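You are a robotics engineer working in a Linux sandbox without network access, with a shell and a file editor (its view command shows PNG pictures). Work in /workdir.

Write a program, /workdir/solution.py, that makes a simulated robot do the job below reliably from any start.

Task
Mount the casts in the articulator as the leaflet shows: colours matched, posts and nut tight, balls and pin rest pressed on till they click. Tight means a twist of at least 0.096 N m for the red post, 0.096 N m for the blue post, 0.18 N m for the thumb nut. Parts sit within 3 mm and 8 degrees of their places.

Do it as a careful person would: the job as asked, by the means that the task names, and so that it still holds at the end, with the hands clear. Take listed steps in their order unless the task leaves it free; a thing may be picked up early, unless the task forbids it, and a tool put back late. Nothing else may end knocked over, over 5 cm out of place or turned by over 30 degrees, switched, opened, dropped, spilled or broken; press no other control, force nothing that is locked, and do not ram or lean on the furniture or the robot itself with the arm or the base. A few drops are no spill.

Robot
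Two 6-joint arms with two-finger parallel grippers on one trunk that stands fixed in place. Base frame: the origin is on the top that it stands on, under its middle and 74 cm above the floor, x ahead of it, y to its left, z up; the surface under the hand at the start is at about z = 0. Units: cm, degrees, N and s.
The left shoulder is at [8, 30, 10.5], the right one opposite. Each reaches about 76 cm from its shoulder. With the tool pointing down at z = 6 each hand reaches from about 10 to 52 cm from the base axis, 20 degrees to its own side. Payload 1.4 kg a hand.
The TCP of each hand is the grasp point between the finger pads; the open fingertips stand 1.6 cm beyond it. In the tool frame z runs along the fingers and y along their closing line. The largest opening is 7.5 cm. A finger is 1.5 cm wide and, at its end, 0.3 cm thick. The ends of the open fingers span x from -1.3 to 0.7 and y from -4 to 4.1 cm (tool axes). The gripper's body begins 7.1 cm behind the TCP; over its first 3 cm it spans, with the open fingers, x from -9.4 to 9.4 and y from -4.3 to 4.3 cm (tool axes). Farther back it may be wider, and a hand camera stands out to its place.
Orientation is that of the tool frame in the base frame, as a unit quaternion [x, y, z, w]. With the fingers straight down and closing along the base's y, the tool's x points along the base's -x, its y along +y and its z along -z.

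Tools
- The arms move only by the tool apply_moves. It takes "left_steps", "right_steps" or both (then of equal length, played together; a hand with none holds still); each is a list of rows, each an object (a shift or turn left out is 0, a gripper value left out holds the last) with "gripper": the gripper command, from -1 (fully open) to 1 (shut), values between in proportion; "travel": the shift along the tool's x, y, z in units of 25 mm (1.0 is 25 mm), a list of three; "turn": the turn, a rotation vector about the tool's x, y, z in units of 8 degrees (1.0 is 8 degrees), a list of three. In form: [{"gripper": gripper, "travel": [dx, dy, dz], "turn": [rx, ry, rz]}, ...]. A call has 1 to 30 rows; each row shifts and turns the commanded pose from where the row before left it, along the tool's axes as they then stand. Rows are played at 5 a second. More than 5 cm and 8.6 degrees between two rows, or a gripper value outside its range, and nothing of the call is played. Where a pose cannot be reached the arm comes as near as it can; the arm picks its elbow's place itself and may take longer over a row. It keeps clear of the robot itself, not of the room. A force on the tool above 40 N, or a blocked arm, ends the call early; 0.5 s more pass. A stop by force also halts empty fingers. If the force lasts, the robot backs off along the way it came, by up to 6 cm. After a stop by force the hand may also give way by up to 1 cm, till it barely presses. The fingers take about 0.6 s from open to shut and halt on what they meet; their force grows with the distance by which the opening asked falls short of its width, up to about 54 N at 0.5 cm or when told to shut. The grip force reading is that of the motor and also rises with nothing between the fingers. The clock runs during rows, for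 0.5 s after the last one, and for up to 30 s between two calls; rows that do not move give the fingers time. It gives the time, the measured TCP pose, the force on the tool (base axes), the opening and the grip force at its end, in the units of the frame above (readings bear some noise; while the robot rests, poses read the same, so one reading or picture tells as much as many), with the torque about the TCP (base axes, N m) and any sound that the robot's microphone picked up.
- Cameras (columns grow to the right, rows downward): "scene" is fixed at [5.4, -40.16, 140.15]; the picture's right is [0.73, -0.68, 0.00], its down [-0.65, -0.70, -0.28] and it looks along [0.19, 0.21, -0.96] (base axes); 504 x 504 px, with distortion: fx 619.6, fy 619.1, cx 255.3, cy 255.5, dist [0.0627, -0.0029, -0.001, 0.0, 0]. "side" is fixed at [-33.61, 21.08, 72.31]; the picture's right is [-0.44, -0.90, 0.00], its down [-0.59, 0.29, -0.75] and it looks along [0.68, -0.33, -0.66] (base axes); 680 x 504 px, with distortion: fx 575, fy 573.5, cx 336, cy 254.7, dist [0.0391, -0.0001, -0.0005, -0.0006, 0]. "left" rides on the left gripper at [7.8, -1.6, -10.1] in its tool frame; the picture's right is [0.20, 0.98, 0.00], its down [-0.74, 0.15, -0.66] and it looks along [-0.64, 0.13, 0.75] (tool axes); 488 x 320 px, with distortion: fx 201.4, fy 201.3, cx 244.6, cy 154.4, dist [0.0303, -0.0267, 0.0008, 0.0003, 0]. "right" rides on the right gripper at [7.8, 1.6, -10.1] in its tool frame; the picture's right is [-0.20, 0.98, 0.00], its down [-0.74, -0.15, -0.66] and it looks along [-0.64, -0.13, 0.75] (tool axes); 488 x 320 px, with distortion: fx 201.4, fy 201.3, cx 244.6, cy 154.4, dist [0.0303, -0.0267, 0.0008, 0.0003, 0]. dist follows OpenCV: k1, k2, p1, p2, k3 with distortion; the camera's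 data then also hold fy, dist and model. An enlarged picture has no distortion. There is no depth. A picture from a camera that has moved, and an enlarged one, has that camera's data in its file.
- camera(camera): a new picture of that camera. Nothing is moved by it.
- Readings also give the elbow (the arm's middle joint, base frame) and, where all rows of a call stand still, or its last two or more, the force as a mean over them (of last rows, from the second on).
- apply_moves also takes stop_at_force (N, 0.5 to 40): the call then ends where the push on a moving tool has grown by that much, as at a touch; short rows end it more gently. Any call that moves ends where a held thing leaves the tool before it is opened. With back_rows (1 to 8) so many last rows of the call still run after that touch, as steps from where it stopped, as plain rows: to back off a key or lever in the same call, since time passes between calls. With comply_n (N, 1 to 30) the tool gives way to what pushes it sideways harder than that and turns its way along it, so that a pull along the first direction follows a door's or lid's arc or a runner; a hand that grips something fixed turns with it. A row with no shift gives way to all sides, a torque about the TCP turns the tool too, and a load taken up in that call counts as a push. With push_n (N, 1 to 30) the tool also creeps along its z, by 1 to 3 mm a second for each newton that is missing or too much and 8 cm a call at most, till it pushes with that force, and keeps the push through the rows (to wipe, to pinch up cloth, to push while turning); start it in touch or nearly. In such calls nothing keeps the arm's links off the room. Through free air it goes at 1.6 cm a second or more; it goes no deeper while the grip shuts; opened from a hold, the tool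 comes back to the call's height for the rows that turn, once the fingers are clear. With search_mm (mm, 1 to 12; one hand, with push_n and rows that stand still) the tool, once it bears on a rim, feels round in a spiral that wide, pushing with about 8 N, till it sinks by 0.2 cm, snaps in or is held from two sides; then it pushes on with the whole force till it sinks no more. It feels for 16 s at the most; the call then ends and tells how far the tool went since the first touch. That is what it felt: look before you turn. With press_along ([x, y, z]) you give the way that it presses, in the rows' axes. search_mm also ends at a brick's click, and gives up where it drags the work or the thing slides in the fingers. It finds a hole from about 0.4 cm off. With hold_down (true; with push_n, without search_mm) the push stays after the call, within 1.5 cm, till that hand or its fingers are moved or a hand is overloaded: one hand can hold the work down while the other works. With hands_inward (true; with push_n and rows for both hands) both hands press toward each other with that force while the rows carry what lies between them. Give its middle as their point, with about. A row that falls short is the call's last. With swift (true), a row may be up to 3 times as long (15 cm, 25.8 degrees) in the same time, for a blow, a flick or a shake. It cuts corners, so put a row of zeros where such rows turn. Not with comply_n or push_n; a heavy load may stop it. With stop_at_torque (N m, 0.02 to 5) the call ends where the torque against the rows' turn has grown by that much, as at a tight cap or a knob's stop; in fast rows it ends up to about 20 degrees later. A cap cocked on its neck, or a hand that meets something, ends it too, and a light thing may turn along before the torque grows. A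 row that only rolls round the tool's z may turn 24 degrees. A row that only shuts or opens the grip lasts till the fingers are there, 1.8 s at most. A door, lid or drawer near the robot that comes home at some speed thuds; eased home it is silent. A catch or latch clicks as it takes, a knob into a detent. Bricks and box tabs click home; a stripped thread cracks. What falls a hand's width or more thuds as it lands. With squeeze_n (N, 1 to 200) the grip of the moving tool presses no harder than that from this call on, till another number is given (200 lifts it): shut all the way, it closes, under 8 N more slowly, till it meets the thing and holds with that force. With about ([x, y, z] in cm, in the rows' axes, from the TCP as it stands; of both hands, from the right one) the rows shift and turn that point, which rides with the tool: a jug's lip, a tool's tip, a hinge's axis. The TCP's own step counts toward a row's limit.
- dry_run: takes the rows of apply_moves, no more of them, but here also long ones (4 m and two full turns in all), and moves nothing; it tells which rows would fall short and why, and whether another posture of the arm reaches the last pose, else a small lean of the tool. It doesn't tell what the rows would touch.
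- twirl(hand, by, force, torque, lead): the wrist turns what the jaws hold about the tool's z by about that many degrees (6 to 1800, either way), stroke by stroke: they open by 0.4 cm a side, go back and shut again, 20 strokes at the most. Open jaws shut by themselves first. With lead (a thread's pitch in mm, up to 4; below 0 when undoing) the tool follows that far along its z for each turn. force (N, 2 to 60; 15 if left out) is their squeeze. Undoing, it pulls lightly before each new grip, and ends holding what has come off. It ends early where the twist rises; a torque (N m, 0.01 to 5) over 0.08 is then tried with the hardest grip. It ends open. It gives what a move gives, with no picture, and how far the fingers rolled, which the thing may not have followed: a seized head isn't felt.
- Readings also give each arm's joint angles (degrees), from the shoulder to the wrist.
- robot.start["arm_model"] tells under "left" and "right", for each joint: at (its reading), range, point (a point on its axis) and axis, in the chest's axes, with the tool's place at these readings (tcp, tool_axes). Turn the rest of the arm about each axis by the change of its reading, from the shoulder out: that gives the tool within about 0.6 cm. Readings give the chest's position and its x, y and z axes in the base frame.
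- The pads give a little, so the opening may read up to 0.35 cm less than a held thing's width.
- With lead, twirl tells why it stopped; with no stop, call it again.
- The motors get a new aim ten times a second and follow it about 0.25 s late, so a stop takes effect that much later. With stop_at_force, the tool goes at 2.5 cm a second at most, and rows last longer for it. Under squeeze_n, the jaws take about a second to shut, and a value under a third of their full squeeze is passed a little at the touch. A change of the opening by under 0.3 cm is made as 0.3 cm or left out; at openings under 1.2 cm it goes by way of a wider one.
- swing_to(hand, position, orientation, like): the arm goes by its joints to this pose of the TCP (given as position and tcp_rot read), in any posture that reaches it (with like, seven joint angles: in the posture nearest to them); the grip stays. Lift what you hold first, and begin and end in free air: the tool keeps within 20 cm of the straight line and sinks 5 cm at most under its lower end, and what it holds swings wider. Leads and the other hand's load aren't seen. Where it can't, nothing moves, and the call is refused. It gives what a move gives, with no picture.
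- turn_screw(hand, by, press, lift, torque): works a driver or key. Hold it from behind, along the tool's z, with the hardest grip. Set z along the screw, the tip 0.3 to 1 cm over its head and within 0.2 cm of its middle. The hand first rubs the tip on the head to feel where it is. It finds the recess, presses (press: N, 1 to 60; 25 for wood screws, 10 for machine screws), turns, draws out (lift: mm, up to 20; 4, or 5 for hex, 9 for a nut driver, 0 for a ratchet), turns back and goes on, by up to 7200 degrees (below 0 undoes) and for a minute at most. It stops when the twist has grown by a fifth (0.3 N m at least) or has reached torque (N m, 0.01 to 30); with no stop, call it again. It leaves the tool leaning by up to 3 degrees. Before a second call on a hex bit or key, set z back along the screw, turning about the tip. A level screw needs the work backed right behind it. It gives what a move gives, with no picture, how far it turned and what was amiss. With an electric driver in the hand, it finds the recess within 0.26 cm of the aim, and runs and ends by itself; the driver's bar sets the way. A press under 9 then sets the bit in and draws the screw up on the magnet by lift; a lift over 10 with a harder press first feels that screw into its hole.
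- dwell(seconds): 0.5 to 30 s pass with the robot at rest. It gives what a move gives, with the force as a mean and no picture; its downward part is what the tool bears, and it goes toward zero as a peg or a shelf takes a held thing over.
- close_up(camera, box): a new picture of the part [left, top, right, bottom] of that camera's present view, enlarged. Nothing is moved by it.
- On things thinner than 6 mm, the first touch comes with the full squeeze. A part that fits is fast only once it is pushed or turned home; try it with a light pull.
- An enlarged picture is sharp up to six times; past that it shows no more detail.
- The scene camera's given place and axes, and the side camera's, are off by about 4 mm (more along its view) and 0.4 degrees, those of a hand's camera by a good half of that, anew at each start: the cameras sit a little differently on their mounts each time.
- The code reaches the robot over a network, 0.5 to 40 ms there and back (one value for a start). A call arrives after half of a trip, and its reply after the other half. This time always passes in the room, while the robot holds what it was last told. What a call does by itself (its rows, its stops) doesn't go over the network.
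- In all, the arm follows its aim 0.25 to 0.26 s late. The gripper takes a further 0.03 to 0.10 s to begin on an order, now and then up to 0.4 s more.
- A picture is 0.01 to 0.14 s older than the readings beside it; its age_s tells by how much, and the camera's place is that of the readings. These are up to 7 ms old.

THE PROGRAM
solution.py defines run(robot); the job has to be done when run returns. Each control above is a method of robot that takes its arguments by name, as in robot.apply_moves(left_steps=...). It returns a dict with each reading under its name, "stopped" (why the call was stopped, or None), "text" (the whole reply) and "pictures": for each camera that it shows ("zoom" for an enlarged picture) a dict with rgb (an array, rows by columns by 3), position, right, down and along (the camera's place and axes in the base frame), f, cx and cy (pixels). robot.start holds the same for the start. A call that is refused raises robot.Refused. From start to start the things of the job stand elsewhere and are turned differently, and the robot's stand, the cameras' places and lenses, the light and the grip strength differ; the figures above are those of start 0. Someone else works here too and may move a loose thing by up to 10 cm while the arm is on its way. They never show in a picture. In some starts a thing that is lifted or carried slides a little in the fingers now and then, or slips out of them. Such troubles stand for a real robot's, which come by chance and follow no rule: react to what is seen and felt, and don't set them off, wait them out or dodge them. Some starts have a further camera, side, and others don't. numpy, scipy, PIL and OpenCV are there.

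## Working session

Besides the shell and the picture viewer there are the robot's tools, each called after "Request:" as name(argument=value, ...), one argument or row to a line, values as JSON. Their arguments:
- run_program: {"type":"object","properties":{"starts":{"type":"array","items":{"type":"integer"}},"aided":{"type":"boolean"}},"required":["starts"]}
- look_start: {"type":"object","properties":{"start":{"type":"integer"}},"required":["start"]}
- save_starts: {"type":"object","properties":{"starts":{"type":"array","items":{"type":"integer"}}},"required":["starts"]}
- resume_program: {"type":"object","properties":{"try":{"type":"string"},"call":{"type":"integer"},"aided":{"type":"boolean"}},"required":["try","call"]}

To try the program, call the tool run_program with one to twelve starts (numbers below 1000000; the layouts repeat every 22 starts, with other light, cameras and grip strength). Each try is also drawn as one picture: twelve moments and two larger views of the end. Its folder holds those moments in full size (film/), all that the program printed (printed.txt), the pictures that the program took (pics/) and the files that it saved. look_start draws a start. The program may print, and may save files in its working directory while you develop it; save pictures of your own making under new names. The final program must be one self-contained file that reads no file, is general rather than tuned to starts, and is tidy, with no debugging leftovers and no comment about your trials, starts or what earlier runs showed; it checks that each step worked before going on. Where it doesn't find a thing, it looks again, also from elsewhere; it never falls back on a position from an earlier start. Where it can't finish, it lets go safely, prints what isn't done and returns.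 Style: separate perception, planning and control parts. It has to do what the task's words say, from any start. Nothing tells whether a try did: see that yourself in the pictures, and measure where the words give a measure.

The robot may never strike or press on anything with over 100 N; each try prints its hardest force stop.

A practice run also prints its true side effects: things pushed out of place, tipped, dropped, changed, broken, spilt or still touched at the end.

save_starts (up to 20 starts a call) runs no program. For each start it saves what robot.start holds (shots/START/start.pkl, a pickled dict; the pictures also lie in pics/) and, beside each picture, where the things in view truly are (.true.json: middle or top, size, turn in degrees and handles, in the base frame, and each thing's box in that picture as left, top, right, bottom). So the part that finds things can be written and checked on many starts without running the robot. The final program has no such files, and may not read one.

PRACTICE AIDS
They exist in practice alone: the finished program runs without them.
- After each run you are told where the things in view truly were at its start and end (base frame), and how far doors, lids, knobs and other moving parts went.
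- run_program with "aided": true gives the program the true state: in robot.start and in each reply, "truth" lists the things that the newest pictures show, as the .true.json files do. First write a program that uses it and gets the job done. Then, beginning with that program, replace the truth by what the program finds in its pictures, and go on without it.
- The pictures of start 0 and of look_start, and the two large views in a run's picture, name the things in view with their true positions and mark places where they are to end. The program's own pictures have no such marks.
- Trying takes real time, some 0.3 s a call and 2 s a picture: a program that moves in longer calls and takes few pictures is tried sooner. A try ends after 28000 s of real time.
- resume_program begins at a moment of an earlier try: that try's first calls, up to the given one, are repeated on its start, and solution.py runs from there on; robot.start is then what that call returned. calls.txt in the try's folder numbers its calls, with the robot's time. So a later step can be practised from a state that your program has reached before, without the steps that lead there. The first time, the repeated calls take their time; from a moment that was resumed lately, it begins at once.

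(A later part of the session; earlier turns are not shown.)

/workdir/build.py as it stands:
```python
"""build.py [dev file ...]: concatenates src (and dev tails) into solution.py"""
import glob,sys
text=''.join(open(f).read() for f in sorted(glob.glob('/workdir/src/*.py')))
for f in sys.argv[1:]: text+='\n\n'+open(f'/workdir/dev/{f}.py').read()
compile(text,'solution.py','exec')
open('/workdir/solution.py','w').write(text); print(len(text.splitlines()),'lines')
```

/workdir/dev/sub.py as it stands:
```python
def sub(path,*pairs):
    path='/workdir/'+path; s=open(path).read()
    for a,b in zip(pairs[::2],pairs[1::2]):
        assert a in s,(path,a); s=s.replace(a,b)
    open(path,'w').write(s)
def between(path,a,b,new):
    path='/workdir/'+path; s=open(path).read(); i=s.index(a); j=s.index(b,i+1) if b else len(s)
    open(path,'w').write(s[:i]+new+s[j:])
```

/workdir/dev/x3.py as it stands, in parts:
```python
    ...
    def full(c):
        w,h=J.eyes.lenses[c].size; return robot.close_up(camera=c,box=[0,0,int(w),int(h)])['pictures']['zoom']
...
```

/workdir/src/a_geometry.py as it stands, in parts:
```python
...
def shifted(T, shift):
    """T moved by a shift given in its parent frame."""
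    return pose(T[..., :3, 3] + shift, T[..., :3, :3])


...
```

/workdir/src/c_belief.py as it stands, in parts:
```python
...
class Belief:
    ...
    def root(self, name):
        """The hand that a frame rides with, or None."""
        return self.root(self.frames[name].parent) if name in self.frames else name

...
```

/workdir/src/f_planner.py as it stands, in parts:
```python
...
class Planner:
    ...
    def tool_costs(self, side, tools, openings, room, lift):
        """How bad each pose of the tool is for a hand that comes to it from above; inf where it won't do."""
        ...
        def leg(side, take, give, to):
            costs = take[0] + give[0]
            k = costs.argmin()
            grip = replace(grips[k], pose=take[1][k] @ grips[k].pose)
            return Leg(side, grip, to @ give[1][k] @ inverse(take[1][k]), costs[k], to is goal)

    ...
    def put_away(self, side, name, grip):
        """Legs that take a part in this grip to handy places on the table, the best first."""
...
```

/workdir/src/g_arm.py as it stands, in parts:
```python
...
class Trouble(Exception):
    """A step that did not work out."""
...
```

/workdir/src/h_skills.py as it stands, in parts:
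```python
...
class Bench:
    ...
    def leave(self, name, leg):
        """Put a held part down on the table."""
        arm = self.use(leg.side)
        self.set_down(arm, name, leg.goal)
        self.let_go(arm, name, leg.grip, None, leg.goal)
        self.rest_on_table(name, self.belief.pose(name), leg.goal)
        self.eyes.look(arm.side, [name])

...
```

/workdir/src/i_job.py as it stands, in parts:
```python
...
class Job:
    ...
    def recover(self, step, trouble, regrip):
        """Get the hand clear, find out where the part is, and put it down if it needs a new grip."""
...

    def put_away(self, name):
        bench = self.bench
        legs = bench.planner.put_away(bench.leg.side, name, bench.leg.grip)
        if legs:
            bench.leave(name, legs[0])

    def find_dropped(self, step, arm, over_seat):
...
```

```bash
cd /workdir; cat src/f_planner.py
```

```text
# ======================================================================================
# Planning: grips and moves
# ======================================================================================

PAD = np.array([(x, 0, z) for z in np.arange(1.6, -1.6, -0.1) for x in np.arange(0.5, max(-1.5, -2.3 + 0.81 * z) - 0.01, -0.1)])


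@dataclass
class Grip:
    """A pose of the tool in a part's frame, the part's width between the pads, and a penalty.

    With a skew the hand comes turned about the upright, and the closing fingers turn the part.
    """
    pose: np.ndarray
    width: float
    cost: float = 0.0
    spare: float = 1.3
    skew: float = 0.0

    @property
    def opening(self):
        return min(self.width + self.spare, FULL_OPENING)

    def on(self, T):
        """Where the tool goes for this grip on a part at the pose T."""
        tool = T @ self.pose
        return turned(tool, rot(self.skew * Z), tool[:3, 3])


def grips_at(centre, heights, width, yaws=(0,), tilts=range(-50, 51, 10), cost=0.0):
    """Grips whose pads close on an upright line of a part, between two heights.

    At yaw 0 they close along the part's y. A tilt turns the tool about its closing line.
    """
    out = []
    for tilt in tilts:
        lean = DOWN @ rot(tilt * DEG * Y)
        pad = PAD @ lean.T
        lift = heights[0] - pad[:, 2].min()
        ahead = -pad[pad[:, 2] + lift < heights[1] + 0.01, 0].mean() if tilt else 0.0
        out += [Grip(flat_pose(*centre, yaw * DEG) @ pose((ahead, 0, lift), lean), width, cost) for yaw in yaws]
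    return out


def side_grips(heights, width):
    """Grips on a round part that lies on its side, with the fingertips just clear of the table."""
    out = []
    for tilt in (45, 50, 55, 60, 70, 80, 90, 100, 110, 120, 130, 135):
        for side in (1, -1):
            lean = DOWN @ rot(side * tilt * DEG * Y)
            pad = PAD @ lean.T
            ahead = -side * (width / 2 - 0.2 - (-side * pad[:, 0]).max())
            touching = pad[np.abs(pad[:, 0] + ahead) < 0.1, 2]
            lift = max(np.mean(heights) - touching.mean(), (heights[0] - pad[:, 2].min()) if tilt < 90 else -np.inf)
            out.append(Grip(pose((ahead, 0, lift), lean), width, 0.3))
    return out


def end_grips(length):
    """Grips on both ends of a short round part that lies on its side."""
    lying = pose(length / 2 * Z, np.array([-Y, Z, -X]).T)
    return [Grip(lying @ grip.pose, length, 1.0) for grip in grips_at((0, 0), (-0.65, 0.5), length, both_ways(0))]


def tip_presses(centre, radius):
    """Poses in which the nearly shut fingertips bear on a ball, or with radius 0 on a flat top."""
    out = []
    for tilt in range(-20, 21, 5):
        lean = DOWN @ rot(tilt * DEG * Y)
        tip = (-0.25 - 0.75 * np.sign(tilt) * (radius == 0), 0, 1.6 + 0.9 * radius)
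        out.append(Grip(pose(centre - lean @ tip, lean), 0.0, abs(tilt) / 10, 0.6))
    return out


def both_ways(*yaws):
    return [yaw + half for yaw in yaws for half in (0, 180)]


def cast_grips(heights):
    slanted = [g for s in (-1, 1) for g in grips_at((-0.51 * s, 0.14), heights, 6.5, both_ways(52 * s), cost=0.5)]
    return grips_at((0, 0), heights, 5.6, both_ways(0)) + grips_at((0, 1.4), heights, 6.65, both_ways(90), cost=0.5) + slanted


ANY_YAW = range(0, 360, 15)
GRIPS = {
    "base": grips_at((0, 0.5), (0.5, 1.5), 6.4, both_ways(90)) + grips_at((0, -4), (0.5, 1.5), 6.4, both_ways(90), cost=0.5),
    "red post": grips_at((0, 0), (4.2, 6.7), 1.8, tilts=range(-70, 71, 10)) + side_grips((4.2, 6.7), 1.8),
    "beam": grips_at((0, 0), (0.15, 1.0), 2.2),
    "red ball": grips_at((0, 0), (0.25, 1.3), 1.8) + side_grips((0.15, 1.3), 1.8),
    "green plate": grips_at((0, 0), (0.2, 1.0), 5.6, ANY_YAW),
    "pin rest": grips_at((0, 0), (0.25, 1.2), 3.0),
    "lower cast": cast_grips((0.9, 2.3)),
    "wax bite": grips_at((0, -0.2), (0.15, 1.0), 5.1, both_ways(0)) + grips_at((0, 0.9), (0.15, 1.0), 6.6, both_ways(90), cost=0.5),
    "upper cast": cast_grips((2.0, 3.7)),
    "upper arm": grips_at((0, 2.6), (0.45, 1.2), 2.4, both_ways(90)),
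    "incisal pin": grips_at((0, 0), (10.0, 11.6), 1.4, tilts=range(-35, 16, 5))
    + grips_at((0, 0), (10.0, 11.6), 1.4, tilts=(-60, -50, -40, 30, 40, 50), cost=4) + side_grips((10.0, 11.6), 1.4),
    "thumb nut": grips_at((0, 0), (0.3, 1.6), 2.8),
}
GRIPS.update({"blue post": GRIPS["red post"], "blue ball": GRIPS["red ball"], "orange plate": GRIPS["green plate"]})
OFF_CENTRE_GRIPS = {
    "red ball": end_grips(2.58),
    "blue ball": end_grips(2.58),
    "upper arm": [g for x in (-2.7, 2.7) for g in grips_at((x, 5.78), (0.45, 1.2), 2.4, both_ways(0))],
    "beam": [g for x in (-3.5, 3.5) for g in grips_at((x, 0), (0.15, 1.0), 2.2)],
}
SCREW_GRIPS = {name: grips_at((0, 0), heights, width, tilts=(0, 5, -5, 10, -10, 20, -20, 30, -30, 40, -40, 50, -50)) for name, heights, width in (
    ("red post", (4.2, 6.7), 1.8), ("blue post", (4.2, 6.7), 1.8), ("thumb nut", (0.3, 1.6), 2.8))}
PRESSES = {"red ball": tip_presses(1.88 * Z, 0.7), "blue ball": tip_presses(1.88 * Z, 0.7), "pin rest": tip_presses(1.2 * Z, 0)}


def alike(name, T):
    """The turns about its own z that leave a part at the pose T as it is; on its side, y ends level."""
    if name not in ROUND_PARTS:
        yaws = np.array([0, np.pi][:1 + (name == "beam")])
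    elif lies(T):
        yaws = np.arctan2(T[2, 1], T[2, 0]) + np.array([0, np.pi])
    else:
        yaws = np.array(ANY_YAW) * DEG - yaw_of(T)
    return pose(rotation=rot(yaws[:, None] * Z))


def solid_box(solid, margin):
    """The centre, half sizes and corner radius of a box around a solid."""
    halves = np.ptp(solid.corners, axis=0) / 2
    corners = np.abs(solid.corners - solid.centre)[:, :2]
    rounding = max(r for r in np.linspace(0, halves[:2].min(), 9)
                   if norm(np.maximum(corners - halves[:2] + r, 0)).max() < r + 0.06)
    return solid.centre, halves + margin, rounding + margin


def box_balls(centre, halves, rounding):
    radius = max(halves.min(), 0.6)
    inner = np.maximum(halves - radius, 0)
    places = np.array(list(itertools.product(*(np.linspace(-h, h, int(np.ceil(h / radius)) + 1) for h in inner))))
    flat = np.maximum(np.abs(places[:, :2]) - halves[:2] + rounding, 0)
    excess = np.maximum(norm(flat) - max(rounding - radius, 0), 0) * (rounding > radius)
    places[:, :2] -= np.sign(places[:, :2]) * unit(flat) * excess[:, None]
    return np.c_[centre + places, np.full(len(places), radius)]


BOXES = {name: [solid_box(s, 0.4 * (name in SCENERY)) for s in shape.solids] for name, shape in SHAPES.items()}
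BALLS = {name: np.vstack([box_balls(*box) for box in boxes]) for name, boxes in BOXES.items() if name not in SCENERY}


PARKINGS = np.array([(-15, -22, 106, 75, 90, 0), (-45, -22, 106, 75, 90, 0), (-60, 15, 80, 60, 90, 0)]) * DEG
CAUTIONS = 0.6, 0.1, -0.4
RELAY_COST = 3.0
SIGHT_LINE = np.linspace((7.8, 0, -10, 0), (3.8, 0, -2.5, 0), 6)


@dataclass
class Leg:
    """One carry: the hand, its grip, the pose to put the part in, and whether that is its seat."""
    side: str
    grip: Grip
    goal: np.ndarray
    cost: float
    last: bool = False


class Planner:
    """Finds postures, routes and grips that keep clear of everything that is known."""

    def __init__(self, belief, eyes):
        self.belief, self.eyes, self.working = belief, eyes, None
        self.guards = {side: Guard(hand.chain, side) for side, hand in belief.hands.items()}
        self.obstacles = [(MAST_POSE @ pose(45 * Z), (2.6, 2.6, 45), 2.6), (pose(), (5.3, 5.3, 5), 5.3), (pose(), (4.3, 4.3, 11), 4.3)]
        self.caution, self.parking = CAUTIONS[0], PARKINGS[0]
        self.restless, self.random = 0.0, np.random.default_rng(0)

    def somehow(self, *plans):
        """What one of these ways of planning finds, as cautiously and with the idle arm as little aside as will do."""
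        for self.caution, plan, self.parking in itertools.product(CAUTIONS, plans, PARKINGS):
            found = plan()
            if found is not None:
                return found
        self.caution, self.parking = CAUTIONS[0], PARKINGS[0]
        return None

    def held(self, side):
        return [n for n in SHAPES if self.belief.root(n) == side]

    def load(self, side):
        """Balls that fill what a hand holds, in tool axes."""
        loads = [placed_balls(self.belief.frames[n].pose, BALLS[n]) for n in self.held(side)]
        return np.vstack(loads) if loads else None

    def room(self, side, moved=None, parked=False):
        """What one arm has to keep clear of, now or once the other is parked; moved gives other poses for some things."""
        poses = {n: self.belief.pose(n) for n in self.belief.known(SHAPES) if self.belief.root(n) is None}
        poses.update(moved or {})
        boxes = [(T @ pose(centre), halves, rounding) for n, T in poses.items() if T is not None
                 for centre, halves, rounding in BOXES[n]]
        for other, hand in self.belief.hands.items():
            boxes += [(T @ pose(hand.chain.foot), (3.7, 10.1, 6.7), 0.1) for T in (np.eye(4), hand.footing)]
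            if other != side:
                boxes.append((pose(hand.chain.foot + (0, 0, 7)), (5.5, 5.5, 8), 5.5))
                balls = arm_balls(hand, other, self.parking if parked else hand.joints, FULL_OPENING)
                boxes += [(pose(b[:3]), (b[3] + 4,) * 3, b[3] + 4) for b in balls[balls[:, 3] > 0.75][::2]]
        return Room(boxes + self.obstacles)

    def clearance(self, side, room, joints, opening, load=None, table=0.0):
        balls = arm_balls(self.belief.hands[side], side, joints, opening, load)
        guard = self.guards[side].clearance(joints, opening) - self.caution - self.restless / 3
        return np.minimum(room.clearance(balls, table), guard)

    def route(self, side, goal, opening):
        """Postures that lead the arm, with what it holds, to the posture goal."""
        hand, room, load = self.belief.hands[side], self.room(side), self.load(side)
        if self.clearance(side, room, goal[None], opening, load)[0] < -0.5:
            raise Trouble(f"something is in the {side} arm's way")

        def draw(random):
            for reach in (0.15, 0.3, 0.5, 0.9, 1.3):
                low, high = np.minimum(hand.joints, goal) - reach, np.maximum(hand.joints, goal) + reach
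                yield from hand.chain.within(random.uniform(low, high, (60, 6)), 3 * DEG)

        for margin in (2.5, 1.2):
            route = find_route(hand.joints, goal, lambda q: self.clearance(side, room, q, opening, load), draw, margin)
            if route is not None:
                return np.array(route)
        raise Trouble(f"the {side} arm finds no free way")

    def eased(self, side, T):
        """The posture for a pose, with the tool leaning outward as far as the wrist needs it."""
        hand = self.belief.hands[side]
        axis = unit(np.cross(T[:3, 3] - hand.chain.foot, Z))
        joints, slack = hand.joints_for(np.array([turned(T, rot(a * DEG * axis), T[:3, 3]) for a in range(0, 50, 3)]))
        return joints[np.argmax(slack > 2 * DEG)] if slack.max() > 2 * DEG else None

    def over(self, side, T, heights, opening):
        """The posture at the first of these heights over a pose that the arm reaches freely, or else at the last."""
        room, load = self.room(side), self.load(side)
        for height in heights:
            joints = self.eased(side, shifted(T, height * Z))
            if joints is not None and self.clearance(side, room, joints[None], opening, load)[0] > 0:
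                break
        return joints

    def tool_costs(self, side, tools, openings, room, lift):
        """How bad each pose of the tool is for a hand that comes to it from above; inf where it won't do."""
        hand = self.belief.hands[side]
        costs = np.full(len(tools), np.inf)
        use = np.flatnonzero(tools[:, 2, 2] < -0.2)
        if not len(use):
            return costs
        ways = [hand.joints_for(shifted(tools[use], height * Z)) for height in (0, lift)]
        slack = np.min([s for _, s in ways], 0)
        for opening in np.unique(openings[use][slack > 1.5 * DEG]):
            pick = np.flatnonzero((slack > 1.5 * DEG) & (openings[use] == opening))
            low, high = (q[pick] for q, _ in ways)
            free = self.clearance(side, room, low, opening, table=0.45)
            for share in (0.5, 1):
                still = free > 0.15
                if still.any():
                    free[still] = np.minimum(free[still], self.clearance(side, room, (low + share * (high - low))[still], opening))
            hidden = 2 * (1.2 - room.clearance(placed_balls(tools[use[pick]], SIGHT_LINE), np.inf)).clip(0, 1.5)
            costs[use[pick]] = np.where(free > 0.15, 0.5 / free.clip(0.1) + 6 * DEG / slack[pick] + hidden, np.inf)
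        return costs + np.arccos(-tools[:, 2, 2].clip(-1, 1)) / (40 * DEG)

    def grip_costs(self, side, name, grips, T, lift, among=None):
        """For each grip on a part at the pose T: how bad it is, and the best turn of it about the part."""
        turns = alike(name, T)
        among = np.arange(len(grips)) if among is None else np.flatnonzero(among)
        tools = T @ turns @ np.array([grips[k].pose for k in among])[:, None]
        openings = np.repeat([grips[k].opening for k in among], len(turns))
        costs = np.full((len(grips), len(turns)), np.inf)
        room = self.room(side, {name: T}, parked=True)
        costs[among] = self.tool_costs(side, tools.reshape(-1, 4, 4), openings, room, lift).reshape(len(among), -1)
        costs += self.restless * self.random.random(costs.shape[0])[:, None]
        return costs.min(1) + [g.cost / 2 for g in grips], turns[costs.argmin(1)]

    def viewpoint(self, side, target, roll, distance=10):
        """A free posture from which a hand's camera sees a point, with the tool rolled by that much."""
        hand, room = self.belief.hands[side], self.room(side, parked=True)
        outward = np.arctan2(*(target - hand.chain.foot)[1::-1])
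        for farther, lean in itertools.product((0, 4, 8, 14, 20), (10, 20, 30, 0, 40, 50, -10)):
            R = rot(outward * Z) @ rot(-lean * DEG * Y) @ DOWN @ rot(roll * DEG * Z)
            joints, slack = hand.joints_for(pose(target - R @ (2, 0, distance + farther), R))
            if slack > 3 * DEG and self.clearance(side, room, joints[None], FULL_OPENING)[0] > 4:
                return joints
        return None

    def aside(self, side, joints, opening):
        """A free posture like this one, but with the camera swung round the tool for a second view."""
        hand = self.belief.hands[side]
        rolls = np.outer(np.array([55, 45, 35]) * DEG, [1, -1]).ravel() * np.sign(hand.joints[5] - joints[5] + 1e-6)
        postures = joints + np.outer(rolls, np.eye(6)[5])
        free = self.clearance(side, self.room(side), postures, opening, self.load(side))
        fine = (free > 1.2) & (hand.chain.slack(postures) > 1.5 * DEG)
        return postures[fine.argmax()] if fine.any() else None

    def approach(self, name, grips):
        """The hand and the grip that come best to just over a part, or None."""
        raised = [replace(g, pose=shifted(g.pose, 0.6 * Z)) for g in grips]
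        ways = {side: self.grip_costs(side, name, raised, self.belief.pose(name), 0.5) for side in SIDES}
        side = min(SIDES, key=lambda s: ways[s][0].min() + self.change_cost(s))
        costs, turns = ways[side]
        k = costs.argmin()
        return (side, replace(grips[k], pose=turns[k] @ grips[k].pose)) if np.isfinite(costs[k]) else None

    def change_cost(self, side):
        return 0.0 if side == self.working else 0.5

    def sweep(self, name, T, grips):
        """The hand, the grip and the angle of the longest clockwise stroke that turns a part at T."""
        yaws = -np.arange(0, 720, 6) * DEG
        turns = pose(rotation=rot(yaws[:, None] * Z))
        strokes = []
        for side, grip in itertools.product(SIDES, grips):
            room = self.room(side, {name: T}, parked=True)
            costs = self.tool_costs(side, T @ turns[:60] @ grip.pose, np.full(60, grip.opening), room, 0.6)
            fine = np.tile(costs < 6, 2)
            for first in np.flatnonzero(fine[:60] & ~np.roll(fine, 1)[:60]):
                count = np.argmin(fine[first:])
                worth = min(count, 34) * (1 - 0.12 * (costs[(first + np.arange(count)) % 60].mean() + self.change_cost(side)))
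                first, count = first + max(count - 34, 0) // 2, min(count, 34)
                strokes.append((worth, side, replace(grip, pose=turns[first] @ grip.pose), (count - 1) * 6 * DEG))
        return max(strokes, key=lambda s: s[0])[1:] if strokes else None

    def handy_rests(self, name, T, sides, near):
        """For each of a few places that these hands reach well: the free poses in which a part at T may be left there."""
        spots = grid_of([(14, -45), (52, 46)], 3.0)
        rests = pose(level(spots, 0))[:, None] @ resting_poses(name, T)
        balls, free, awkward = placed_balls(rests.reshape(-1, 4, 4), BALLS[name]), np.inf, 0.05 * norm(spots - near[:2])
        for side in sides:
            room, outward = self.room(side, {name: None}, True), spots - self.belief.hands[side].chain.foot[:2]
            free = np.minimum(free, room.clearance(balls, np.inf).reshape(len(spots), -1))
            tools = pose(level(spots, 3), rot(np.arctan2(*outward.T[::-1])[:, None] * Z) @ rot(-10 * DEG * Y) @ DOWN)
            awkward += (np.abs(norm(outward) - 34) + self.tool_costs(side, tools, np.full(len(spots), 5.0), room, 3)) / len(sides)
        order = np.argsort(awkward - 2 * free.mean(1))
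        order = order[np.isfinite(awkward[order]) & (free[order].max(1) > 2)]
        return [rests[k][free[k] > 2] for k in order[spread_out(spots[order], 7, 6)]]

    def transfer(self, name, T, goal, lift, drop):
        """The first leg of a part's way from T to its goal: straight there, or to a rest on the table for a new grip."""
        grips = GRIPS[name]
        takes = {side: self.grip_costs(side, name, grips, T, lift) for side in SIDES}
        gives = {side: self.grip_costs(side, name, grips, goal, drop) for side in SIDES}

        def leg(side, take, give, to):
            costs = take[0] + give[0]
            k = costs.argmin()
            grip = replace(grips[k], pose=take[1][k] @ grips[k].pose)
            return Leg(side, grip, to @ give[1][k] @ inverse(take[1][k]), costs[k], to is goal)

        plans = [[leg(side, takes[side], gives[side], goal)] for side in SIDES]

        def cost(plan):
            return sum(one.cost for one in plan) + RELAY_COST * (len(plan) - 1) + self.change_cost(plan[0].side)

        for first, second in sorted(itertools.product(SIDES, SIDES), key=lambda p: takes[p[0]][0].min() + gives[p[1]][0].min()):
            floor = takes[first][0].min() + gives[second][0].min() + RELAY_COST + 2
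            if min(map(cost, plans)) <= floor + 1:
                break
            for rests in self.handy_rests(name, T, {first, second}, goal[:3, 3]):
                if min(map(cost, plans)) <= floor + 1:
                    break
                for rest in rests:
                    put = self.grip_costs(first, name, grips, rest, 1.5, np.isfinite(takes[first][0]))
                    if np.isfinite(put[0].min()):
                        again = self.grip_costs(second, name, grips, rest, 1.5, np.isfinite(gives[second][0]))
                        plans.append([leg(first, takes[first], put, rest), leg(second, again, gives[second], goal)])
        best = min(plans, key=cost)
        return best[0] if np.isfinite(cost(best)) else None

    def put_away(self, side, name, grip):
        """Legs that take a part in this grip to handy places on the table, the best first."""
        T, room, legs = self.belief.pose(name), self.room(side, {name: None}, True), []
        for rest in itertools.chain(*self.handy_rests(name, T, [side], T[:3, 3])):
            rests = rest @ alike(name, np.eye(4))
            costs = self.tool_costs(side, rests @ grip.pose, np.full(len(rests), grip.opening), room, 1.5)
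            costs[np.abs((rests @ grip.pose)[:, 2, 1]) > 0.14] = np.inf
            legs.append(Leg(side, grip, rests[costs.argmin()], costs.min()))
        return sorted((leg for leg in legs if np.isfinite(leg.cost)), key=lambda leg: leg.cost)

    def bring_nearer(self, name, T, goal, lift, drop):
        """A leg that takes a part, by whatever grip reaches it, to a place from where it can go on; or None."""
        grips = [replace(g, pose=turn @ g.pose, skew=skew * DEG, spare=g.spare + abs(skew) / 20, cost=g.cost + abs(skew) / 10)
                 for turn in alike(name, T) for g in GRIPS[name] + OFF_CENTRE_GRIPS.get(name, [])
                 for skew in range(-30, 31, 10) if not skew or lies(T) or name not in ROUND_PARTS]
        tools, openings = np.array([g.on(T) for g in grips]), np.array([g.opening for g in grips])
        costs = np.array([self.tool_costs(side, tools, openings, self.room(side, parked=True), lift) for side in SIDES])
        costs += [g.cost + self.restless * self.random.random() for g in grips]
        best = zip(*np.unravel_index(np.argsort(costs, None)[:min(np.isfinite(costs).sum(), 3)], costs.shape))
        legs = (leg for hand, k in best for leg in self.put_away(SIDES[hand], name, grips[k])[:24:2])
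        return next((leg for leg in legs if self.transfer(name, leg.goal, goal, 1.5, drop)), None)

    def room_for_posts(self):
        """Where a stud is too near an arm's foot to screw a post on: a leg that slides the base a little. Else None."""
        T, feet = self.belief.pose("base"), np.array([hand.chain.foot for hand in self.belief.hands.values()])

        def room_at(B):
            return norm(carry(B, np.array([step.seat for step in STEPS[:2]]))[:, None] - feet).min()

        if room_at(T) > 12.5:
            return None
        middle, room = point(T, SHAPES["base"].centre), self.room("left", {"base": None}, True)
        goals = [shifted(turned(T, rot(yaw * DEG * Z), middle), shift)
                 for shift in level(np.vstack([circle(3.4)[::2], circle(2)[::5]]), 0) for yaw in range(-18, 19, 6)]
        for goal in sorted(goals, key=room_at, reverse=True)[:40]:
            if room.clearance(placed_balls(between(T, goal, (0.5, 1)), BALLS["base"]), np.inf).min() > 0.8:
                leg = self.somehow(lambda: self.transfer("base", T, goal, 1.5, 1.5))
                if leg and leg.last:
                    return leg
        return None

    def next_leg(self, step, seat):
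        task = step.name, self.belief.pose(step.name), seat, step.lift, step.entry + 0.7
        leg = self.somehow(lambda: self.transfer(*task), lambda: self.bring_nearer(*task))
        if leg is None:
            raise Trouble(f"no hand can bring the {step.name} to its place")
        return leg


def spread_out(spots, apart, count):
    """The numbers of the first few spots that lie this far apart."""
    out = []
    for k, spot in enumerate(spots):
        if len(out) < count and (norm(spots[out] - spot) >= apart).all():
            out.append(k)
    return out


def resting_poses(name, T):
    """The poses in which a part that is now at T may be left on the table, with its middle over the origin."""
    yaws = np.arange(0, 360, 45) * DEG
    count = 0 if name == "incisal pin" else 1 if name in ROUND_PARTS else 4 if name == "beam" else 8
    standing = [flat_pose(0, 0, yaw) for yaw in yaws[:count]]
    may_lie = name == "incisal pin" or lies(T) and name in ROUND_PARTS
    return np.array(standing + [lying_pose(name, 0, 0, yaw) for yaw in yaws if may_lie])
```

```bash
cd /workdir; cat src/g_arm.py dev/tr.py; cat dev/sm.sh dev/lg.sh
```

```text
# ======================================================================================
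# Control: moving one arm
# ======================================================================================

FRICTION = np.array([0.15, 0.33, 0.33, 0.33, 0.22, 0.18]) * DEG
STIFFNESS = np.array([80, 80, 80, 10, 10, 10]) * 100.0


class Trouble(Exception):
    """A step that did not work out."""


class Unseen(Trouble):
    """A thing is not where it was believed to be."""

    def __init__(self, name):
        super().__init__(f"the {name} is not where it was")
        self.name = name


def rows_between(A, B, shift=4.8, turn=8.4 * DEG):
    """Rows of apply_moves that take the commanded pose from A to B."""
    distance, angle = gap(A, B)
    way = between(A, B, np.linspace(0, 1, int(max(distance / shift, angle / turn)) + 2))
    return [{"travel": (s[:3] / 2.5).tolist(), "turn": (s[3:] / (8 * DEG)).tolist()}
            for s in step_of(inverse(way[:-1]) @ way[1:])]


class Arm:
    """Moves one hand to true poses, in spite of the errors of its readings and of friction."""

    def __init__(self, robot, side, belief, eyes):
        self.robot, self.side, self.belief, self.eyes = robot, side, belief, eyes
        self.hand = belief.hands[side]
        self.chain, self.reading = self.hand.chain, robot.start
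        self.aim, self.droop = reading_pose(robot.start, side), np.zeros(6)
        self.aim_known = self.leaning = False

    @property
    def pose(self):
        return self.hand.pose

    @property
    def opening(self):
        return self.reading[f"{self.side}_grip_width"]

    @property
    def force(self):
        return np.array(self.reading.get(f"{self.side}_mean force", self.reading[f"{self.side}_contact_force"]))

    @property
    def twist(self):
        """The torque about the upright that works against a clockwise turn, with the joints' friction in it."""
        return self.reading[f"{self.side}_wrist_torque"][2]

    def call(self, control, **arguments):
        try:
            self.reading = getattr(self.robot, control)(**arguments)
        except self.robot.Refused as refusal:
            self.lose_aim()
            raise Trouble(f"the robot refused a move: {refusal}") from refusal
        for side in SIDES:
            self.belief.follow(side, self.reading)
            self.eyes.openings[side] = self.reading[f"{side}_grip_width"]
        if self.reading["stopped"] or "out of reach" in self.reading["text"]:
            self.lose_aim()
        if "left the tool" in (self.reading["stopped"] or ""):
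            raise Trouble(f"a part slipped out of the {self.side} hand")
        leant, self.leaning = self.leaning, " leant on " in self.reading["text"]
        if self.leaning and not leant:
            raise Trouble(f"the {self.side} arm touched something")
        short = re.search(r"short by ([\d.]+) cm and ([\d.]+) deg", self.reading["text"])
        if short and ("would meet" in self.reading["text"] or float(short[1]) > 1 or float(short[2]) > 4):
            raise Trouble(f"the {self.side} arm fell {short[0]}rees")
        return self.reading

    def lose_aim(self):
        """After a stop or a control that moves by itself, the commanded pose is only roughly known."""
        self.aim, self.aim_known = self.chain.forward(self.hand.joints + self.droop), False

    def regain_aim(self):
        if not self.aim_known:
            self.aim = self.chain.forward(self.chain.within(self.hand.joints + self.droop))
            with contextlib.suppress(Trouble):
                self.call("swing_to", hand=self.side, position=self.aim[:3, 3].tolist(),
                          orientation=Rotation.from_matrix(self.aim[:3, :3]).as_quat().tolist(),
                          like=self.reading[f"{self.side}_joint angles"])
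                self.aim_known = not self.reading["stopped"]

    def command(self, postures, gripper=None):
        """Command these postures one after the other."""
        aims = [self.aim, *self.chain.forward(self.chain.within(np.array(postures)))]
        rows = [(row, b) for a, b in zip(aims, aims[1:]) for row in rows_between(a, b)]
        for first in range(0, len(rows), 30):
            steps = [row if gripper is None else dict(row, gripper=gripper) for row, _ in rows[first:first + 30]]
            self.aim = aims[-1]
            if self.call("apply_moves", **{f"{self.side}_steps": steps})["stopped"]:
                raise Trouble(f"the {self.side} arm was {self.reading['stopped']}")

    def _postures(self, way):
        """The postures for true poses that lead on from here in small steps."""
        postures, slack = self.hand.joints_for(way)
        if slack.min() < -5 * DEG or np.abs(np.diff(postures, axis=0, prepend=[self.hand.joints])).max() > 25 * DEG:
            raise Trouble(f"the {self.side} arm does not reach there")
        return postures

    def _lead(self, goal):
        """The readings at which the joints are truly at goal, and how far the command must lead them."""
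        way = goal - self.hand.joints - self.hand.play
        goal = goal - np.clip(self.hand.play - 5 * way, -self.hand.PLAY, self.hand.PLAY)
        return goal, self.droop + np.clip(2.3 * (goal - self.hand.joints), -FRICTION, FRICTION)

    def travel(self, route, opening=None):
        """Follow a route of postures through free air."""
        self.regain_aim()
        way = np.vstack([route[:1]] + [joint_way(a, b, 0.5)[1:] for a, b in zip(route, route[1:])])
        poses = self.chain.forward(way)
        steps = step_of(inverse(poses[:-1]) @ poses[1:])
        effort = np.r_[0, np.cumsum(np.maximum(norm(steps[:, :3]) / 4.2, norm(steps[:, 3:]) / (7.6 * DEG)) + 1e-6)]
        paces = np.convolve(np.ones(int(effort[-1]) + 1), (0.3, 0.4, 0.3))
        marks = np.cumsum(paces) * effort[-1] / paces.sum()
        postures = np.array([np.interp(marks, effort, column) for column in way.T]).T
        lead = self.droop + np.clip(np.diff(postures, axis=0, prepend=way[:1]), -FRICTION, FRICTION)
        self.command(postures + lead, None if opening is None else gripper_value(opening))

    def glide(self, T, pace=1.0, learn=True):
        """Move straight to the true pose T, by pace cm a row at most."""
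        distance, angle = gap(self.pose, T)
        count = int(max(distance / pace, angle / (4 * DEG))) + 1
        way = self._postures(between(self.pose, T, np.arange(1, count + 1) / count))
        goal, lead = self._lead(way[-1])
        self.command(way + (goal - way[-1]) + lead)
        if learn:
            self.droop += 0.45 * np.clip(goal - self.hand.joints, -0.6 * DEG, 0.6 * DEG)

    def _give(self, joints, at, force):
        """How far the command must lie beyond postures for a point of the tool to push down with a force."""
        return -force * self.chain.rates(joints + self.hand.joint_errors(joints), at)[..., 2, :] / STIFFNESS

    def trace(self, way, push=0.0):
        """Follow true poses that lie a row apart, pushing down with a force."""
        postures = self._postures(way)
        lead = self.droop + np.clip(2 * np.diff(postures, axis=0), -FRICTION, FRICTION)
        self.command(postures[1:] + lead + self._give(postures[1:], (0, 0, 0), push))

    def bear_down(self, T, at, force):
        """Aim at the true pose T, and so far beyond it that a point of the tool pushes down with that force."""
        joints = self.hand.joints_for(T)[0]
        self.command([joints + self.droop + self._give(joints, at, force)] * 2)

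    def settle(self, T, at=(0, 0, 0), within=(0.06, 0.15), tries=5, pace=1.0):
        """Glide till a point of the tool is where T puts it, within a level and an upright tolerance."""
        for _ in range(tries):
            miss = point(T, at) - point(self.pose, at)
            if norm(miss[:2]) < within[0] and abs(miss[2]) < within[1] and gap(self.pose, T)[1] < 0.8 * DEG:
                return
            self.glide(T, pace)

    def fingers(self, opening, **options):
        return self.call("apply_moves", **{f"{self.side}_steps": [{"gripper": gripper_value(opening)}]}, **options)


def gripper_value(opening):
    return float(np.clip(1 - 2 * opening / FULL_OPENING, -1, 1))
import traceback
DEPTH=[0]
def brief(v):
    if isinstance(v,(Arm,)): return v.side
    if isinstance(v,Step): return v.name
    if isinstance(v,Grip): return 'grip(tilt %.0f%s)'%(np.arccos(-v.pose[2,2].clip(-1,1))/DEG*np.sign(v.pose[2,0]+1e-9),' skew %.0f'%(v.skew/DEG) if v.skew else '')
    if isinstance(v,Leg): return f'leg({v.side} {brief(v.grip)} {v.goal[:3,3]} c{v.cost:.1f} {"last" if v.last else "relay"})'
    if isinstance(v,(float,np.floating)): return '%.2f'%v
    if isinstance(v,(list,tuple)): return '['+', '.join(map(brief,v))+']'
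    if isinstance(v,(str,int,bool,Trouble)) or v is None: return str(v)
    return '.'
def traced(cls,name,after=None,quiet=False):
    f=getattr(cls,name)
    def g(self,*a,**k):
        if not quiet: log('|'*DEPTH[0]+name,*map(brief,a))
        DEPTH[0]+=1
        try: r=f(self,*a,**k)
        except Trouble as e:
            if not hasattr(e,'told'): e.told=1; log('|'*DEPTH[0]+'TROUBLE in',name,':',e,'@',[x.name for x in traceback.extract_tb(e.__traceback__) if x.name!='g'])
            raise
        finally: DEPTH[0]-=1
        if after:
            try: after(self,r,*a,**k)
            except KeyError: pass
        return r
    setattr(cls,name,g)
def seat_err(J,name):
    t=Spy.truth[name]; B=truth_pose('base'); B[2,3]=0; s=[s for s in STEPS if s.name==name][0]
    c=point(inverse(B),t['centre']); T=J.belief.relative(name,'base')[0]
    log(f"   = {name}: true xy {c[:2]-s.seat[:2]-SHAPES[name].centre[:2]} z {t['foot_top_z']} yaw {wrap((t['yaw']-Spy.truth['base']['yaw'])*DEG)/DEG:.0f} tilt {t['tilt']} | belief {T[:3,3]-s.seat} yaw {yaw_of(T)/DEG:.1f} tilt {np.arccos(min(1,T[2,2]))/DEG:.1f}")
def _glide(arm,r,T,*a,**k):
    if k.get('learn')==False: log('   glide: miss',arm.pose[:3,3]-T[:3,3],'F',arm.force,*[(Spy.truth[n]['foot_top_z'][0],Spy.truth[n]['tilt']) for n in SHAPES if n in Spy.truth and arm.belief.root(n)==arm.side])
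traced(Arm,'glide',_glide,True)
traced(Arm,'fingers',lambda arm,r,*a,**k:log('   fingers',arm.opening,r[arm.side+'_gripper_force'],k),True)
traced(Planner,'next_leg',lambda s,r,*a:log('   plan',brief(r),s.parking[0]/DEG),True); traced(Planner,'sweep',lambda s,r,*a:log('   sweep',brief(r)),True)
traced(Bench,'place',lambda J,r,step:step.name=='thumb nut' and log('PLACED nut'),True)
traced(Bench,'calibrate',lambda J,r,arm:log('   cal',arm.hand.values[:3],arm.hand.values[3:11]/DEG,'mount',J.belief.frames[arm.side+' camera'].pose[:3,3]))
traced(Bench,'reach_for',lambda J,r,arm,name,grip,lift:errs(J,name),True)
traced(Bench,'take',lambda J,r,arm,step,grip:log('   in hand',step_of(J.belief.frames[step.name].pose@grip.pose)/U6))
traced(Bench,'line_up',lambda J,r,arm,name,onto,goal,h:seat_err(J,name),True)
traced(Bench,'lower',lambda J,r,arm,step,goal:seat_err(J,step.name))
traced(Bench,'set_down',lambda J,r,arm,name,T:errs(J,name)); traced(Bench,'leave',lambda J,r,name,leg:errs(J,name),True)
traced(Bench,'sink',lambda J,r,arm,step,g,aside:log('   sank to %.2f'%r,aside,*([Spy.truth[step.name]['foot_top_z'][0],Spy.truth[step.name]['tilt']] if step.name in Spy.truth else [])),True)
traced(Bench,'astray',lambda J,r,step:log('   astray %.2f %.2f %.1f'%(r[0],r[1],r[2]/DEG)),True)
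def _tyaw(): return '%.0f'%(wrap((Spy.truth['upper cast']['yaw']-Spy.truth['base']['yaw'])*DEG)/DEG)
traced(Screwing,'stroke',lambda S,r,a,b,sq=200,push=0:log(f'   stroke {(b-a)/DEG:.0f} sq {sq} push {push} Tz {r:.3f} togo {S.to_go/TURN:.2f}',Spy.truth.get(S.name,{}).get('foot_top_z'),*([_tyaw()] if S.name=='thumb nut' else [])),True)
traced(StackScrewing,'stack_yaw',lambda S,r:log('   stack yaw %.1f true'%(r/DEG),_tyaw()),True)
traced(StackScrewing,'off_centre',lambda S,r:[log('   off centre',S.belief.pose('base')[:3,:3].T@r)]+[seat_err(S.bench,n) for n in ('upper arm','orange plate')],True)
traced(Bench,'press',lambda J,r,step:seat_err(J,step.name)); traced(Arm,'bear_down',lambda arm,r,T,at,f:log('   bear',f,point(arm.pose,at)-point(T,at),arm.force),True); traced(Screwing,'run',lambda S,r:seat_err(S.bench,S.name))
traced(Bench,'slide_base',lambda J,r,leg:errs(J,'base')); traced(Bench,'find'); traced(Bench,'sight',None,True); traced(Bench,'check_seated',None,True)
traced(Finder,'search',lambda s,r,camera,names:log('   search',camera,len(names),'lost',r),True)
traced(Finder,'gone',lambda s,r,names:r and log('   gone',r),True)
traced(Job,'recover'); traced(Job,'attempt',None,True)
def look_at(J,tag):
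    p=J.eyes.picture('scene',carry(J.belief.pose('base'),np.array([[-8,-9,0],[8,9,14],[8,-9,0],[-8,9,14.]])),1); cv2.imwrite(f'scene_{tag}.png',p.rgb[:,:,::-1].astype(np.uint8))
def _done(job,r,step):
    checkpoint(job,STEPS.index(step)+1); log('DONE',step.name,'cpu %.0f'%time.process_time(),time.strftime('%H:%M')); seat_err(job.bench,step.name)
traced(Job,'do',_done); traced(Job,'survey',lambda job,r:checkpoint(job,0))
def _sur(b,r,name,*a):
    if r>SURPRISING: log('     surprise',name,'%.0f'%r)
traced(Belief,'surprise',_sur,True)
_run=run
def run(robot):
    try: _run(Spy(robot)); log('END')
    except Exception: log('CRASH',traceback.format_exc()); raise
def go_on(robot,path,upto=99):
    job=restore(Spy(robot),path)
    try:
        for step in STEPS[len(job.done):upto]: job.do(step)
    except Trouble as e: log('STOPPED',e)
    except Exception: log('CRASH',traceback.format_exc()); raise
    job.withdraw(); log('END')
#!/bin/bash
# sm.sh RUN : troubles, pecks and time per start
for d in /workdir/runs/$1_start*; do echo "== $(basename $d) $(grep DONE $d/log.txt | tail -1 | cut -c1-60)"; awk '/\|lower /{n=0} /sank to/{n++} /DONE/{if(n>2) printf "   pecks %s %s: %d\n",$4,$5,n; n=0}' $d/log.txt; grep -E "TROUBLE|CRASH|gone|heard.*(thud|crack)" $d/log.txt | cut -c1-${W:-170} | head -${N:-8}; done
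#!/bin/bash
# lg.sh run [from pattern] [to pattern]: short log ; V=1 for glides, V=2 also looks
f=$(ls -d /workdir/runs/$1*|head -1)/log.txt
case ${V:-0} in 0) x="     look \|CHECKP\|glide:\|bear \|fingers \||take\||lower\|surprise\|trace";; 1) x="     look \|CHECKP";; *) x=CHECKP;; esac
sed -n "/${2:-.}/,/${3:-NOTHING}/p" $f | grep -v "$x" | cut -c1-${W:-150}
```

```bash
cd /workdir; cat > /tmp/e1.py <<'EOF'
import sys; sys.path.insert(0,'/workdir/dev')
from sub import *
sub('/workdir/src/f_planner.py',
'''    def put_away(self, side, name, grip):
        """Legs that take a part in this grip to handy places on the table, the best first."""''',
'''    def put_away(self, side, name, grip, fall=0.0):
        """Legs that take a part in this grip to handy places on the table, or so little over it; the best first."""''',
'''self.tool_costs(side, rests @ grip.pose, np.full(len(rests), grip.opening), room, 1.5)''',
'''self.tool_costs(side, shifted(rests @ grip.pose, fall * Z), np.full(len(rests), grip.opening), room, 1.5)''')
sub('/workdir/src/i_job.py',
'''    def put_away(self, name):
        bench = self.bench
        legs = bench.planner.put_away(bench.leg.side, name, bench.leg.grip)
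        if legs:
            bench.leave(name, legs[0])
''','''    def put_away(self, name, fall=0.0):
        bench = self.bench
        legs = bench.planner.put_away(bench.leg.side, name, bench.leg.grip, fall)
        if legs:
            bench.leave(name, legs[0])
''',
'''        with contextlib.suppress(Trouble):
            self.recover(step, Trouble(), regrip=True)
        raise trouble
''','''        self.give_up(step)
        raise trouble

    def give_up(self, step):
        """Leave the part on the table if it is still in the hand."""
        with contextlib.suppress(Trouble):
            self.recover(step, Trouble(), regrip=True)
        for fall in (0.0, 0.6, 1.2):
            with contextlib.suppress(Trouble):
                if self.belief.root(step.name):
                    self.put_away(step.name, fall)
''')
EOF
python3 /tmp/e1.py; python3 build.py spy tr; python3 dev/lint.py | tail -5; grep DONE runs/035_start16/log.txt | tail -2; cat dev/spy.py; free -m
(for i in $(seq 1 200); do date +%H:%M; free -m | sed -n 2p; ps -eo rss,pcpu,cmd --sort=-rss | head -4 | cut -c1-80; sleep 60; done > /tmp/mem.txt 2>&1 &) 
```

```text
2963 lines
attr? close_up 868
attr? close_up 872
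attr? Refused 2052
long lines 38 of 2799
[634 818s] DONE incisal pin cpu 161 19:00
[753 1052s] DONE thumb nut cpu 181 19:12
# ---- dev harness
import pickle, time, os, json, sys, types
np.set_printoptions(precision=2,suppress=True,linewidth=200)
LONG={'base':'articulator base','beam':'cross beam','green plate':'green mounting plate','orange plate':'orange mounting plate','red ball':'red hinge ball','blue ball':'blue hinge ball','board':'parts board','putty tub':'putty base tub'}
SHORT={v:k for k,v in LONG.items()}
U6=np.r_[1,1,1,DEG,DEG,DEG]
class Spy:
    n=0; t=0; truth={}; pics=0
    def __init__(s,robot): s.__dict__['r']=robot; s.__dict__['start']=robot.start; s.__dict__['Refused']=robot.Refused; Spy.note(robot.start)
    def proxy(s,start): s.__dict__['start']=start; return s
    @staticmethod
    def note(r):
        Spy.t=r.get('time_s',Spy.t)
        for t in r.get('truth') or []: Spy.truth[SHORT.get(t['name'],t['name'])]=t
    def __getattr__(s,name):
        def f(**k):
            Spy.n+=1; r=getattr(s.r,name)(**k); Spy.note(r)
            extra={a:b for a,b in r.items() if not(a.startswith(('left_','right_','chest')) or a in('text','pictures','time_s','truth') or 'joints allow' in a or b is None)}
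            if extra and name not in('camera','close_up'): log('    >',name,extra)
            return r
        return f
def log(*a):
    with open('log.txt','a') as f: print(f'[{Spy.n} {Spy.t:.0f}s]',*a,file=f)
def truth_pose(n,t=None):
    t=t or Spy.truth[n]; R=rot(t['yaw']*DEG*Z)
    if t['tilt']>45: R=R@rot(90*DEG*Y)
    return pose(np.array(t['centre'])-R@SHAPES[n].centre,R)
def overlay(pic,items,others=(),up=2):
    im=cv2.resize(pic.rgb[:,:,::-1].astype(np.uint8),None,fx=up,fy=up,interpolation=cv2.INTER_CUBIC)
    for k,(s,T) in enumerate(items):
        o=visible_outline(pic,s,T,items[:k]+items[k+1:]+list(others))
        for p,r in zip(o.pixels,o.rim): cv2.circle(im,tuple(np.round(((p+.5)*up-.5)*16).astype(int)),9,(0,255,0) if r else (0,255,255),-1,cv2.LINE_AA,4)
    return im
_study=Eyes.study
def study(self,picture,camera,names):
    _reg(); os.makedirs('looks',exist_ok=True); b=self.belief; fr=camera+' camera'
    state=pickle.dumps((b,self.openings,self.viewpoints)); before={n:b.relative(n,fr)[0] for n in b.frames if n in SHAPES}
    t=time.process_time(); fits=_study(self,picture,camera,names); t=time.process_time()-t
    log(f'    look {camera[0]}',' | '.join(f"{n} m{f.match:.2f} l{f.length:.0f} d{norm(point(f.pose,SHAPES[n].centre)-point(before[n],SHAPES[n].centre)):.2f}" for n,f in fits.items() if n in names or n=='base'))
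    back=inverse(b.pose(fr))
    cv2.imwrite(f'looks/{Spy.n:04d}.png',picture.rgb[:,:,::-1].astype(np.uint8))
    pickle.dump(dict(state=state,camera=camera,names=names,fits=fits,focal=picture.focal,centre=picture.centre,read=picture.read_pose,truth=dict(Spy.truth),hands=self.arms_in(camera),after={n:back@b.pose(n) for n in before}),open(f'looks/{Spy.n:04d}.pkl','wb'))
    return fits
Eyes.study=study
def _reg():
    m=types.ModuleType('sol'); m.__dict__.update(globals()); sys.modules['sol']=m
    for v in list(globals().values()):
        if isinstance(v,type) and v.__module__ in(__name__,'sol'): v.__module__='sol'
class Pk(pickle.Pickler):
    def persistent_id(s,o): return 'robot' if isinstance(o,Spy) else None
def checkpoint(job,tag):
    _reg()
    for l in job.bench.eyes.lenses.values(): l._gradients={}
    Pk(open(f'cp_{tag}.pkl','wb')).dump((job,Spy.n,Spy.truth)); log('CHECKPOINT',tag,'call',Spy.n)
def restore(robot,path):
    _reg()
    u=type('U',(pickle.Unpickler,),{'persistent_load':lambda s,p:robot})(open(path,'rb'))
    job,Spy.n,Spy.truth=u.load(); return job
def seed_from_truth(job,start):
    import glob
    for f in glob.glob(f'/workdir/shots/{start}/pics/*.true.json'):
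        for t in json.load(open(f))['things']: Spy.truth.setdefault(SHORT.get(t['name'],t['name']),t)
    a,b=(np.array(Spy.truth[n]['centre']) for n in('red post','blue post'))
    Spy.truth.setdefault('board',dict(centre=[b[0],b[1],2.1],yaw=np.arctan2(*(b-a)[1::-1])/DEG,tilt=0))
    for n,t in Spy.truth.items():
        if n=='leaflet': job.belief.put(n,None,flat_pose(*t['centre'][:2],t['yaw']*DEG)@pose((0,-1.9,0))@stances(n)[0],spread(.1,.1))
        elif n in SHAPES:
            T=truth_pose(n); T[2,3]={'red post':.8,'blue post':.8,'incisal pin':1.2}.get(n,.9 if t['tilt']>45 else 0)
            A=adjoint(inverse(pose((0,0,0),T[:3,:3])))
            job.belief.put(n,None,T,A@spread((.2,.2,.01),(.1,.1,0 if n in ROUND_PARTS and t['tilt']<45 else 1.5))@A.T+(spread(0,(2,2,0)) if n=='incisal pin' else 0))
        else: job.planner.obstacles.append((flat_pose(*t['centre'][:2],t['yaw']*DEG,t['centre'][2]),np.array(t['size'])/2+1,0))
def fresh(robot,path,done):
    """a new Bench from the truth kept in a checkpoint; the first `done` steps are mounted"""
    restore(robot,path); J=Bench(robot.proxy(start_of(start_number()))); seed_from_truth(J,start_number())
    for s in STEPS[:done]: J.belief.put(s.name,'base',pose(s.seat),spread(.05,(.5,.5,.5*(s.name not in ROUND_PARTS))))
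    for a in J.arms.values(): a.call('dwell',seconds=.5); a.lose_aim()
    return J
def start_of(n): return pickle.load(open(f'/workdir/shots/{n}/start.pkl','rb'))
def start_number():
    n=int(os.getcwd().split('start')[-1].split('_')[0]); return {6:50,7:51}.get(n%22,n%22)
def errs(job,*names):
    for n in names:
        t=Spy.truth[n]; T=job.belief.pose(n)
        log('  truth',n,t['centre'],'yaw',t['yaw'],'tilt',t['tilt'],t.get('foot_top_z'),'belief',point(T,SHAPES[n].centre),'yaw %.1f tilt %.1f'%(yaw_of(T)/DEG,np.arccos(min(1,T[2,2]))/DEG))
def state(arm,tag=''):
    r=arm.reading; s=arm.side
    log(' ',tag,'pos',arm.pose[:3,3],'aim-read',arm.aim[:3,3]-reading_pose(r,s)[:3,3],'F',arm.force,'T',r[s+'_wrist_torque'],'w',arm.opening,'gf',r[s+'_gripper_force'],'q',(arm.hand.joints/DEG).round(0))
_reg()
               total        used        free      shared  buff/cache   available
Mem:            3984         412        2863          13         950        3572
Swap:              0           0           0Traceback (most recent call last):
  File "/tmp/e1.py", line 3, in <module>
    sub('/workdir/src/f_planner.py',
    ~~~^^^^^^^^^^^^^^^^^^^^^^^^^^^^^
    '''    def put_away(self, side, name, grip):
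    ^^^^^^^^^^^^^^^^^^^^^^^^^^^^^^^^^^^^^^^^^^^^
    ...<3 lines>...
    '''self.tool_costs(side, rests @ grip.pose, np.full(len(rests), grip.opening), room, 1.5)''',
    ^^^^^^^^^^^^^^^^^^^^^^^^^^^^^^^^^^^^^^^^^^^^^^^^^^^^^^^^^^^^^^^^^^^^^^^^^^^^^^^^^^^^^^^^^^^^^
    '''self.tool_costs(side, shifted(rests @ grip.pose, fall * Z), np.full(len(rests), grip.opening), room, 1.5)''')
    ^^^^^^^^^^^^^^^^^^^^^^^^^^^^^^^^^^^^^^^^^^^^^^^^^^^^^^^^^^^^^^^^^^^^^^^^^^^^^^^^^^^^^^^^^^^^^^^^^^^^^^^^^^^^^^^^
  File "/workdir/dev/sub.py", line 2, in sub
    path='/workdir/'+path; s=open(path).read()
                             ~~~~^^^^^^
FileNotFoundError: [Errno 2] No such file or directory: '/workdir//workdir/src/f_planner.py'
```

```bash
cd /workdir; sed -i "s#'/workdir/src#'src#" /tmp/e1.py; python3 /tmp/e1.py; python3 build.py spy tr; grep -n "give_up" solution.py
```

```text
2971 lines
2781:        self.give_up(step)
2784:    def give_up(self, step):
```

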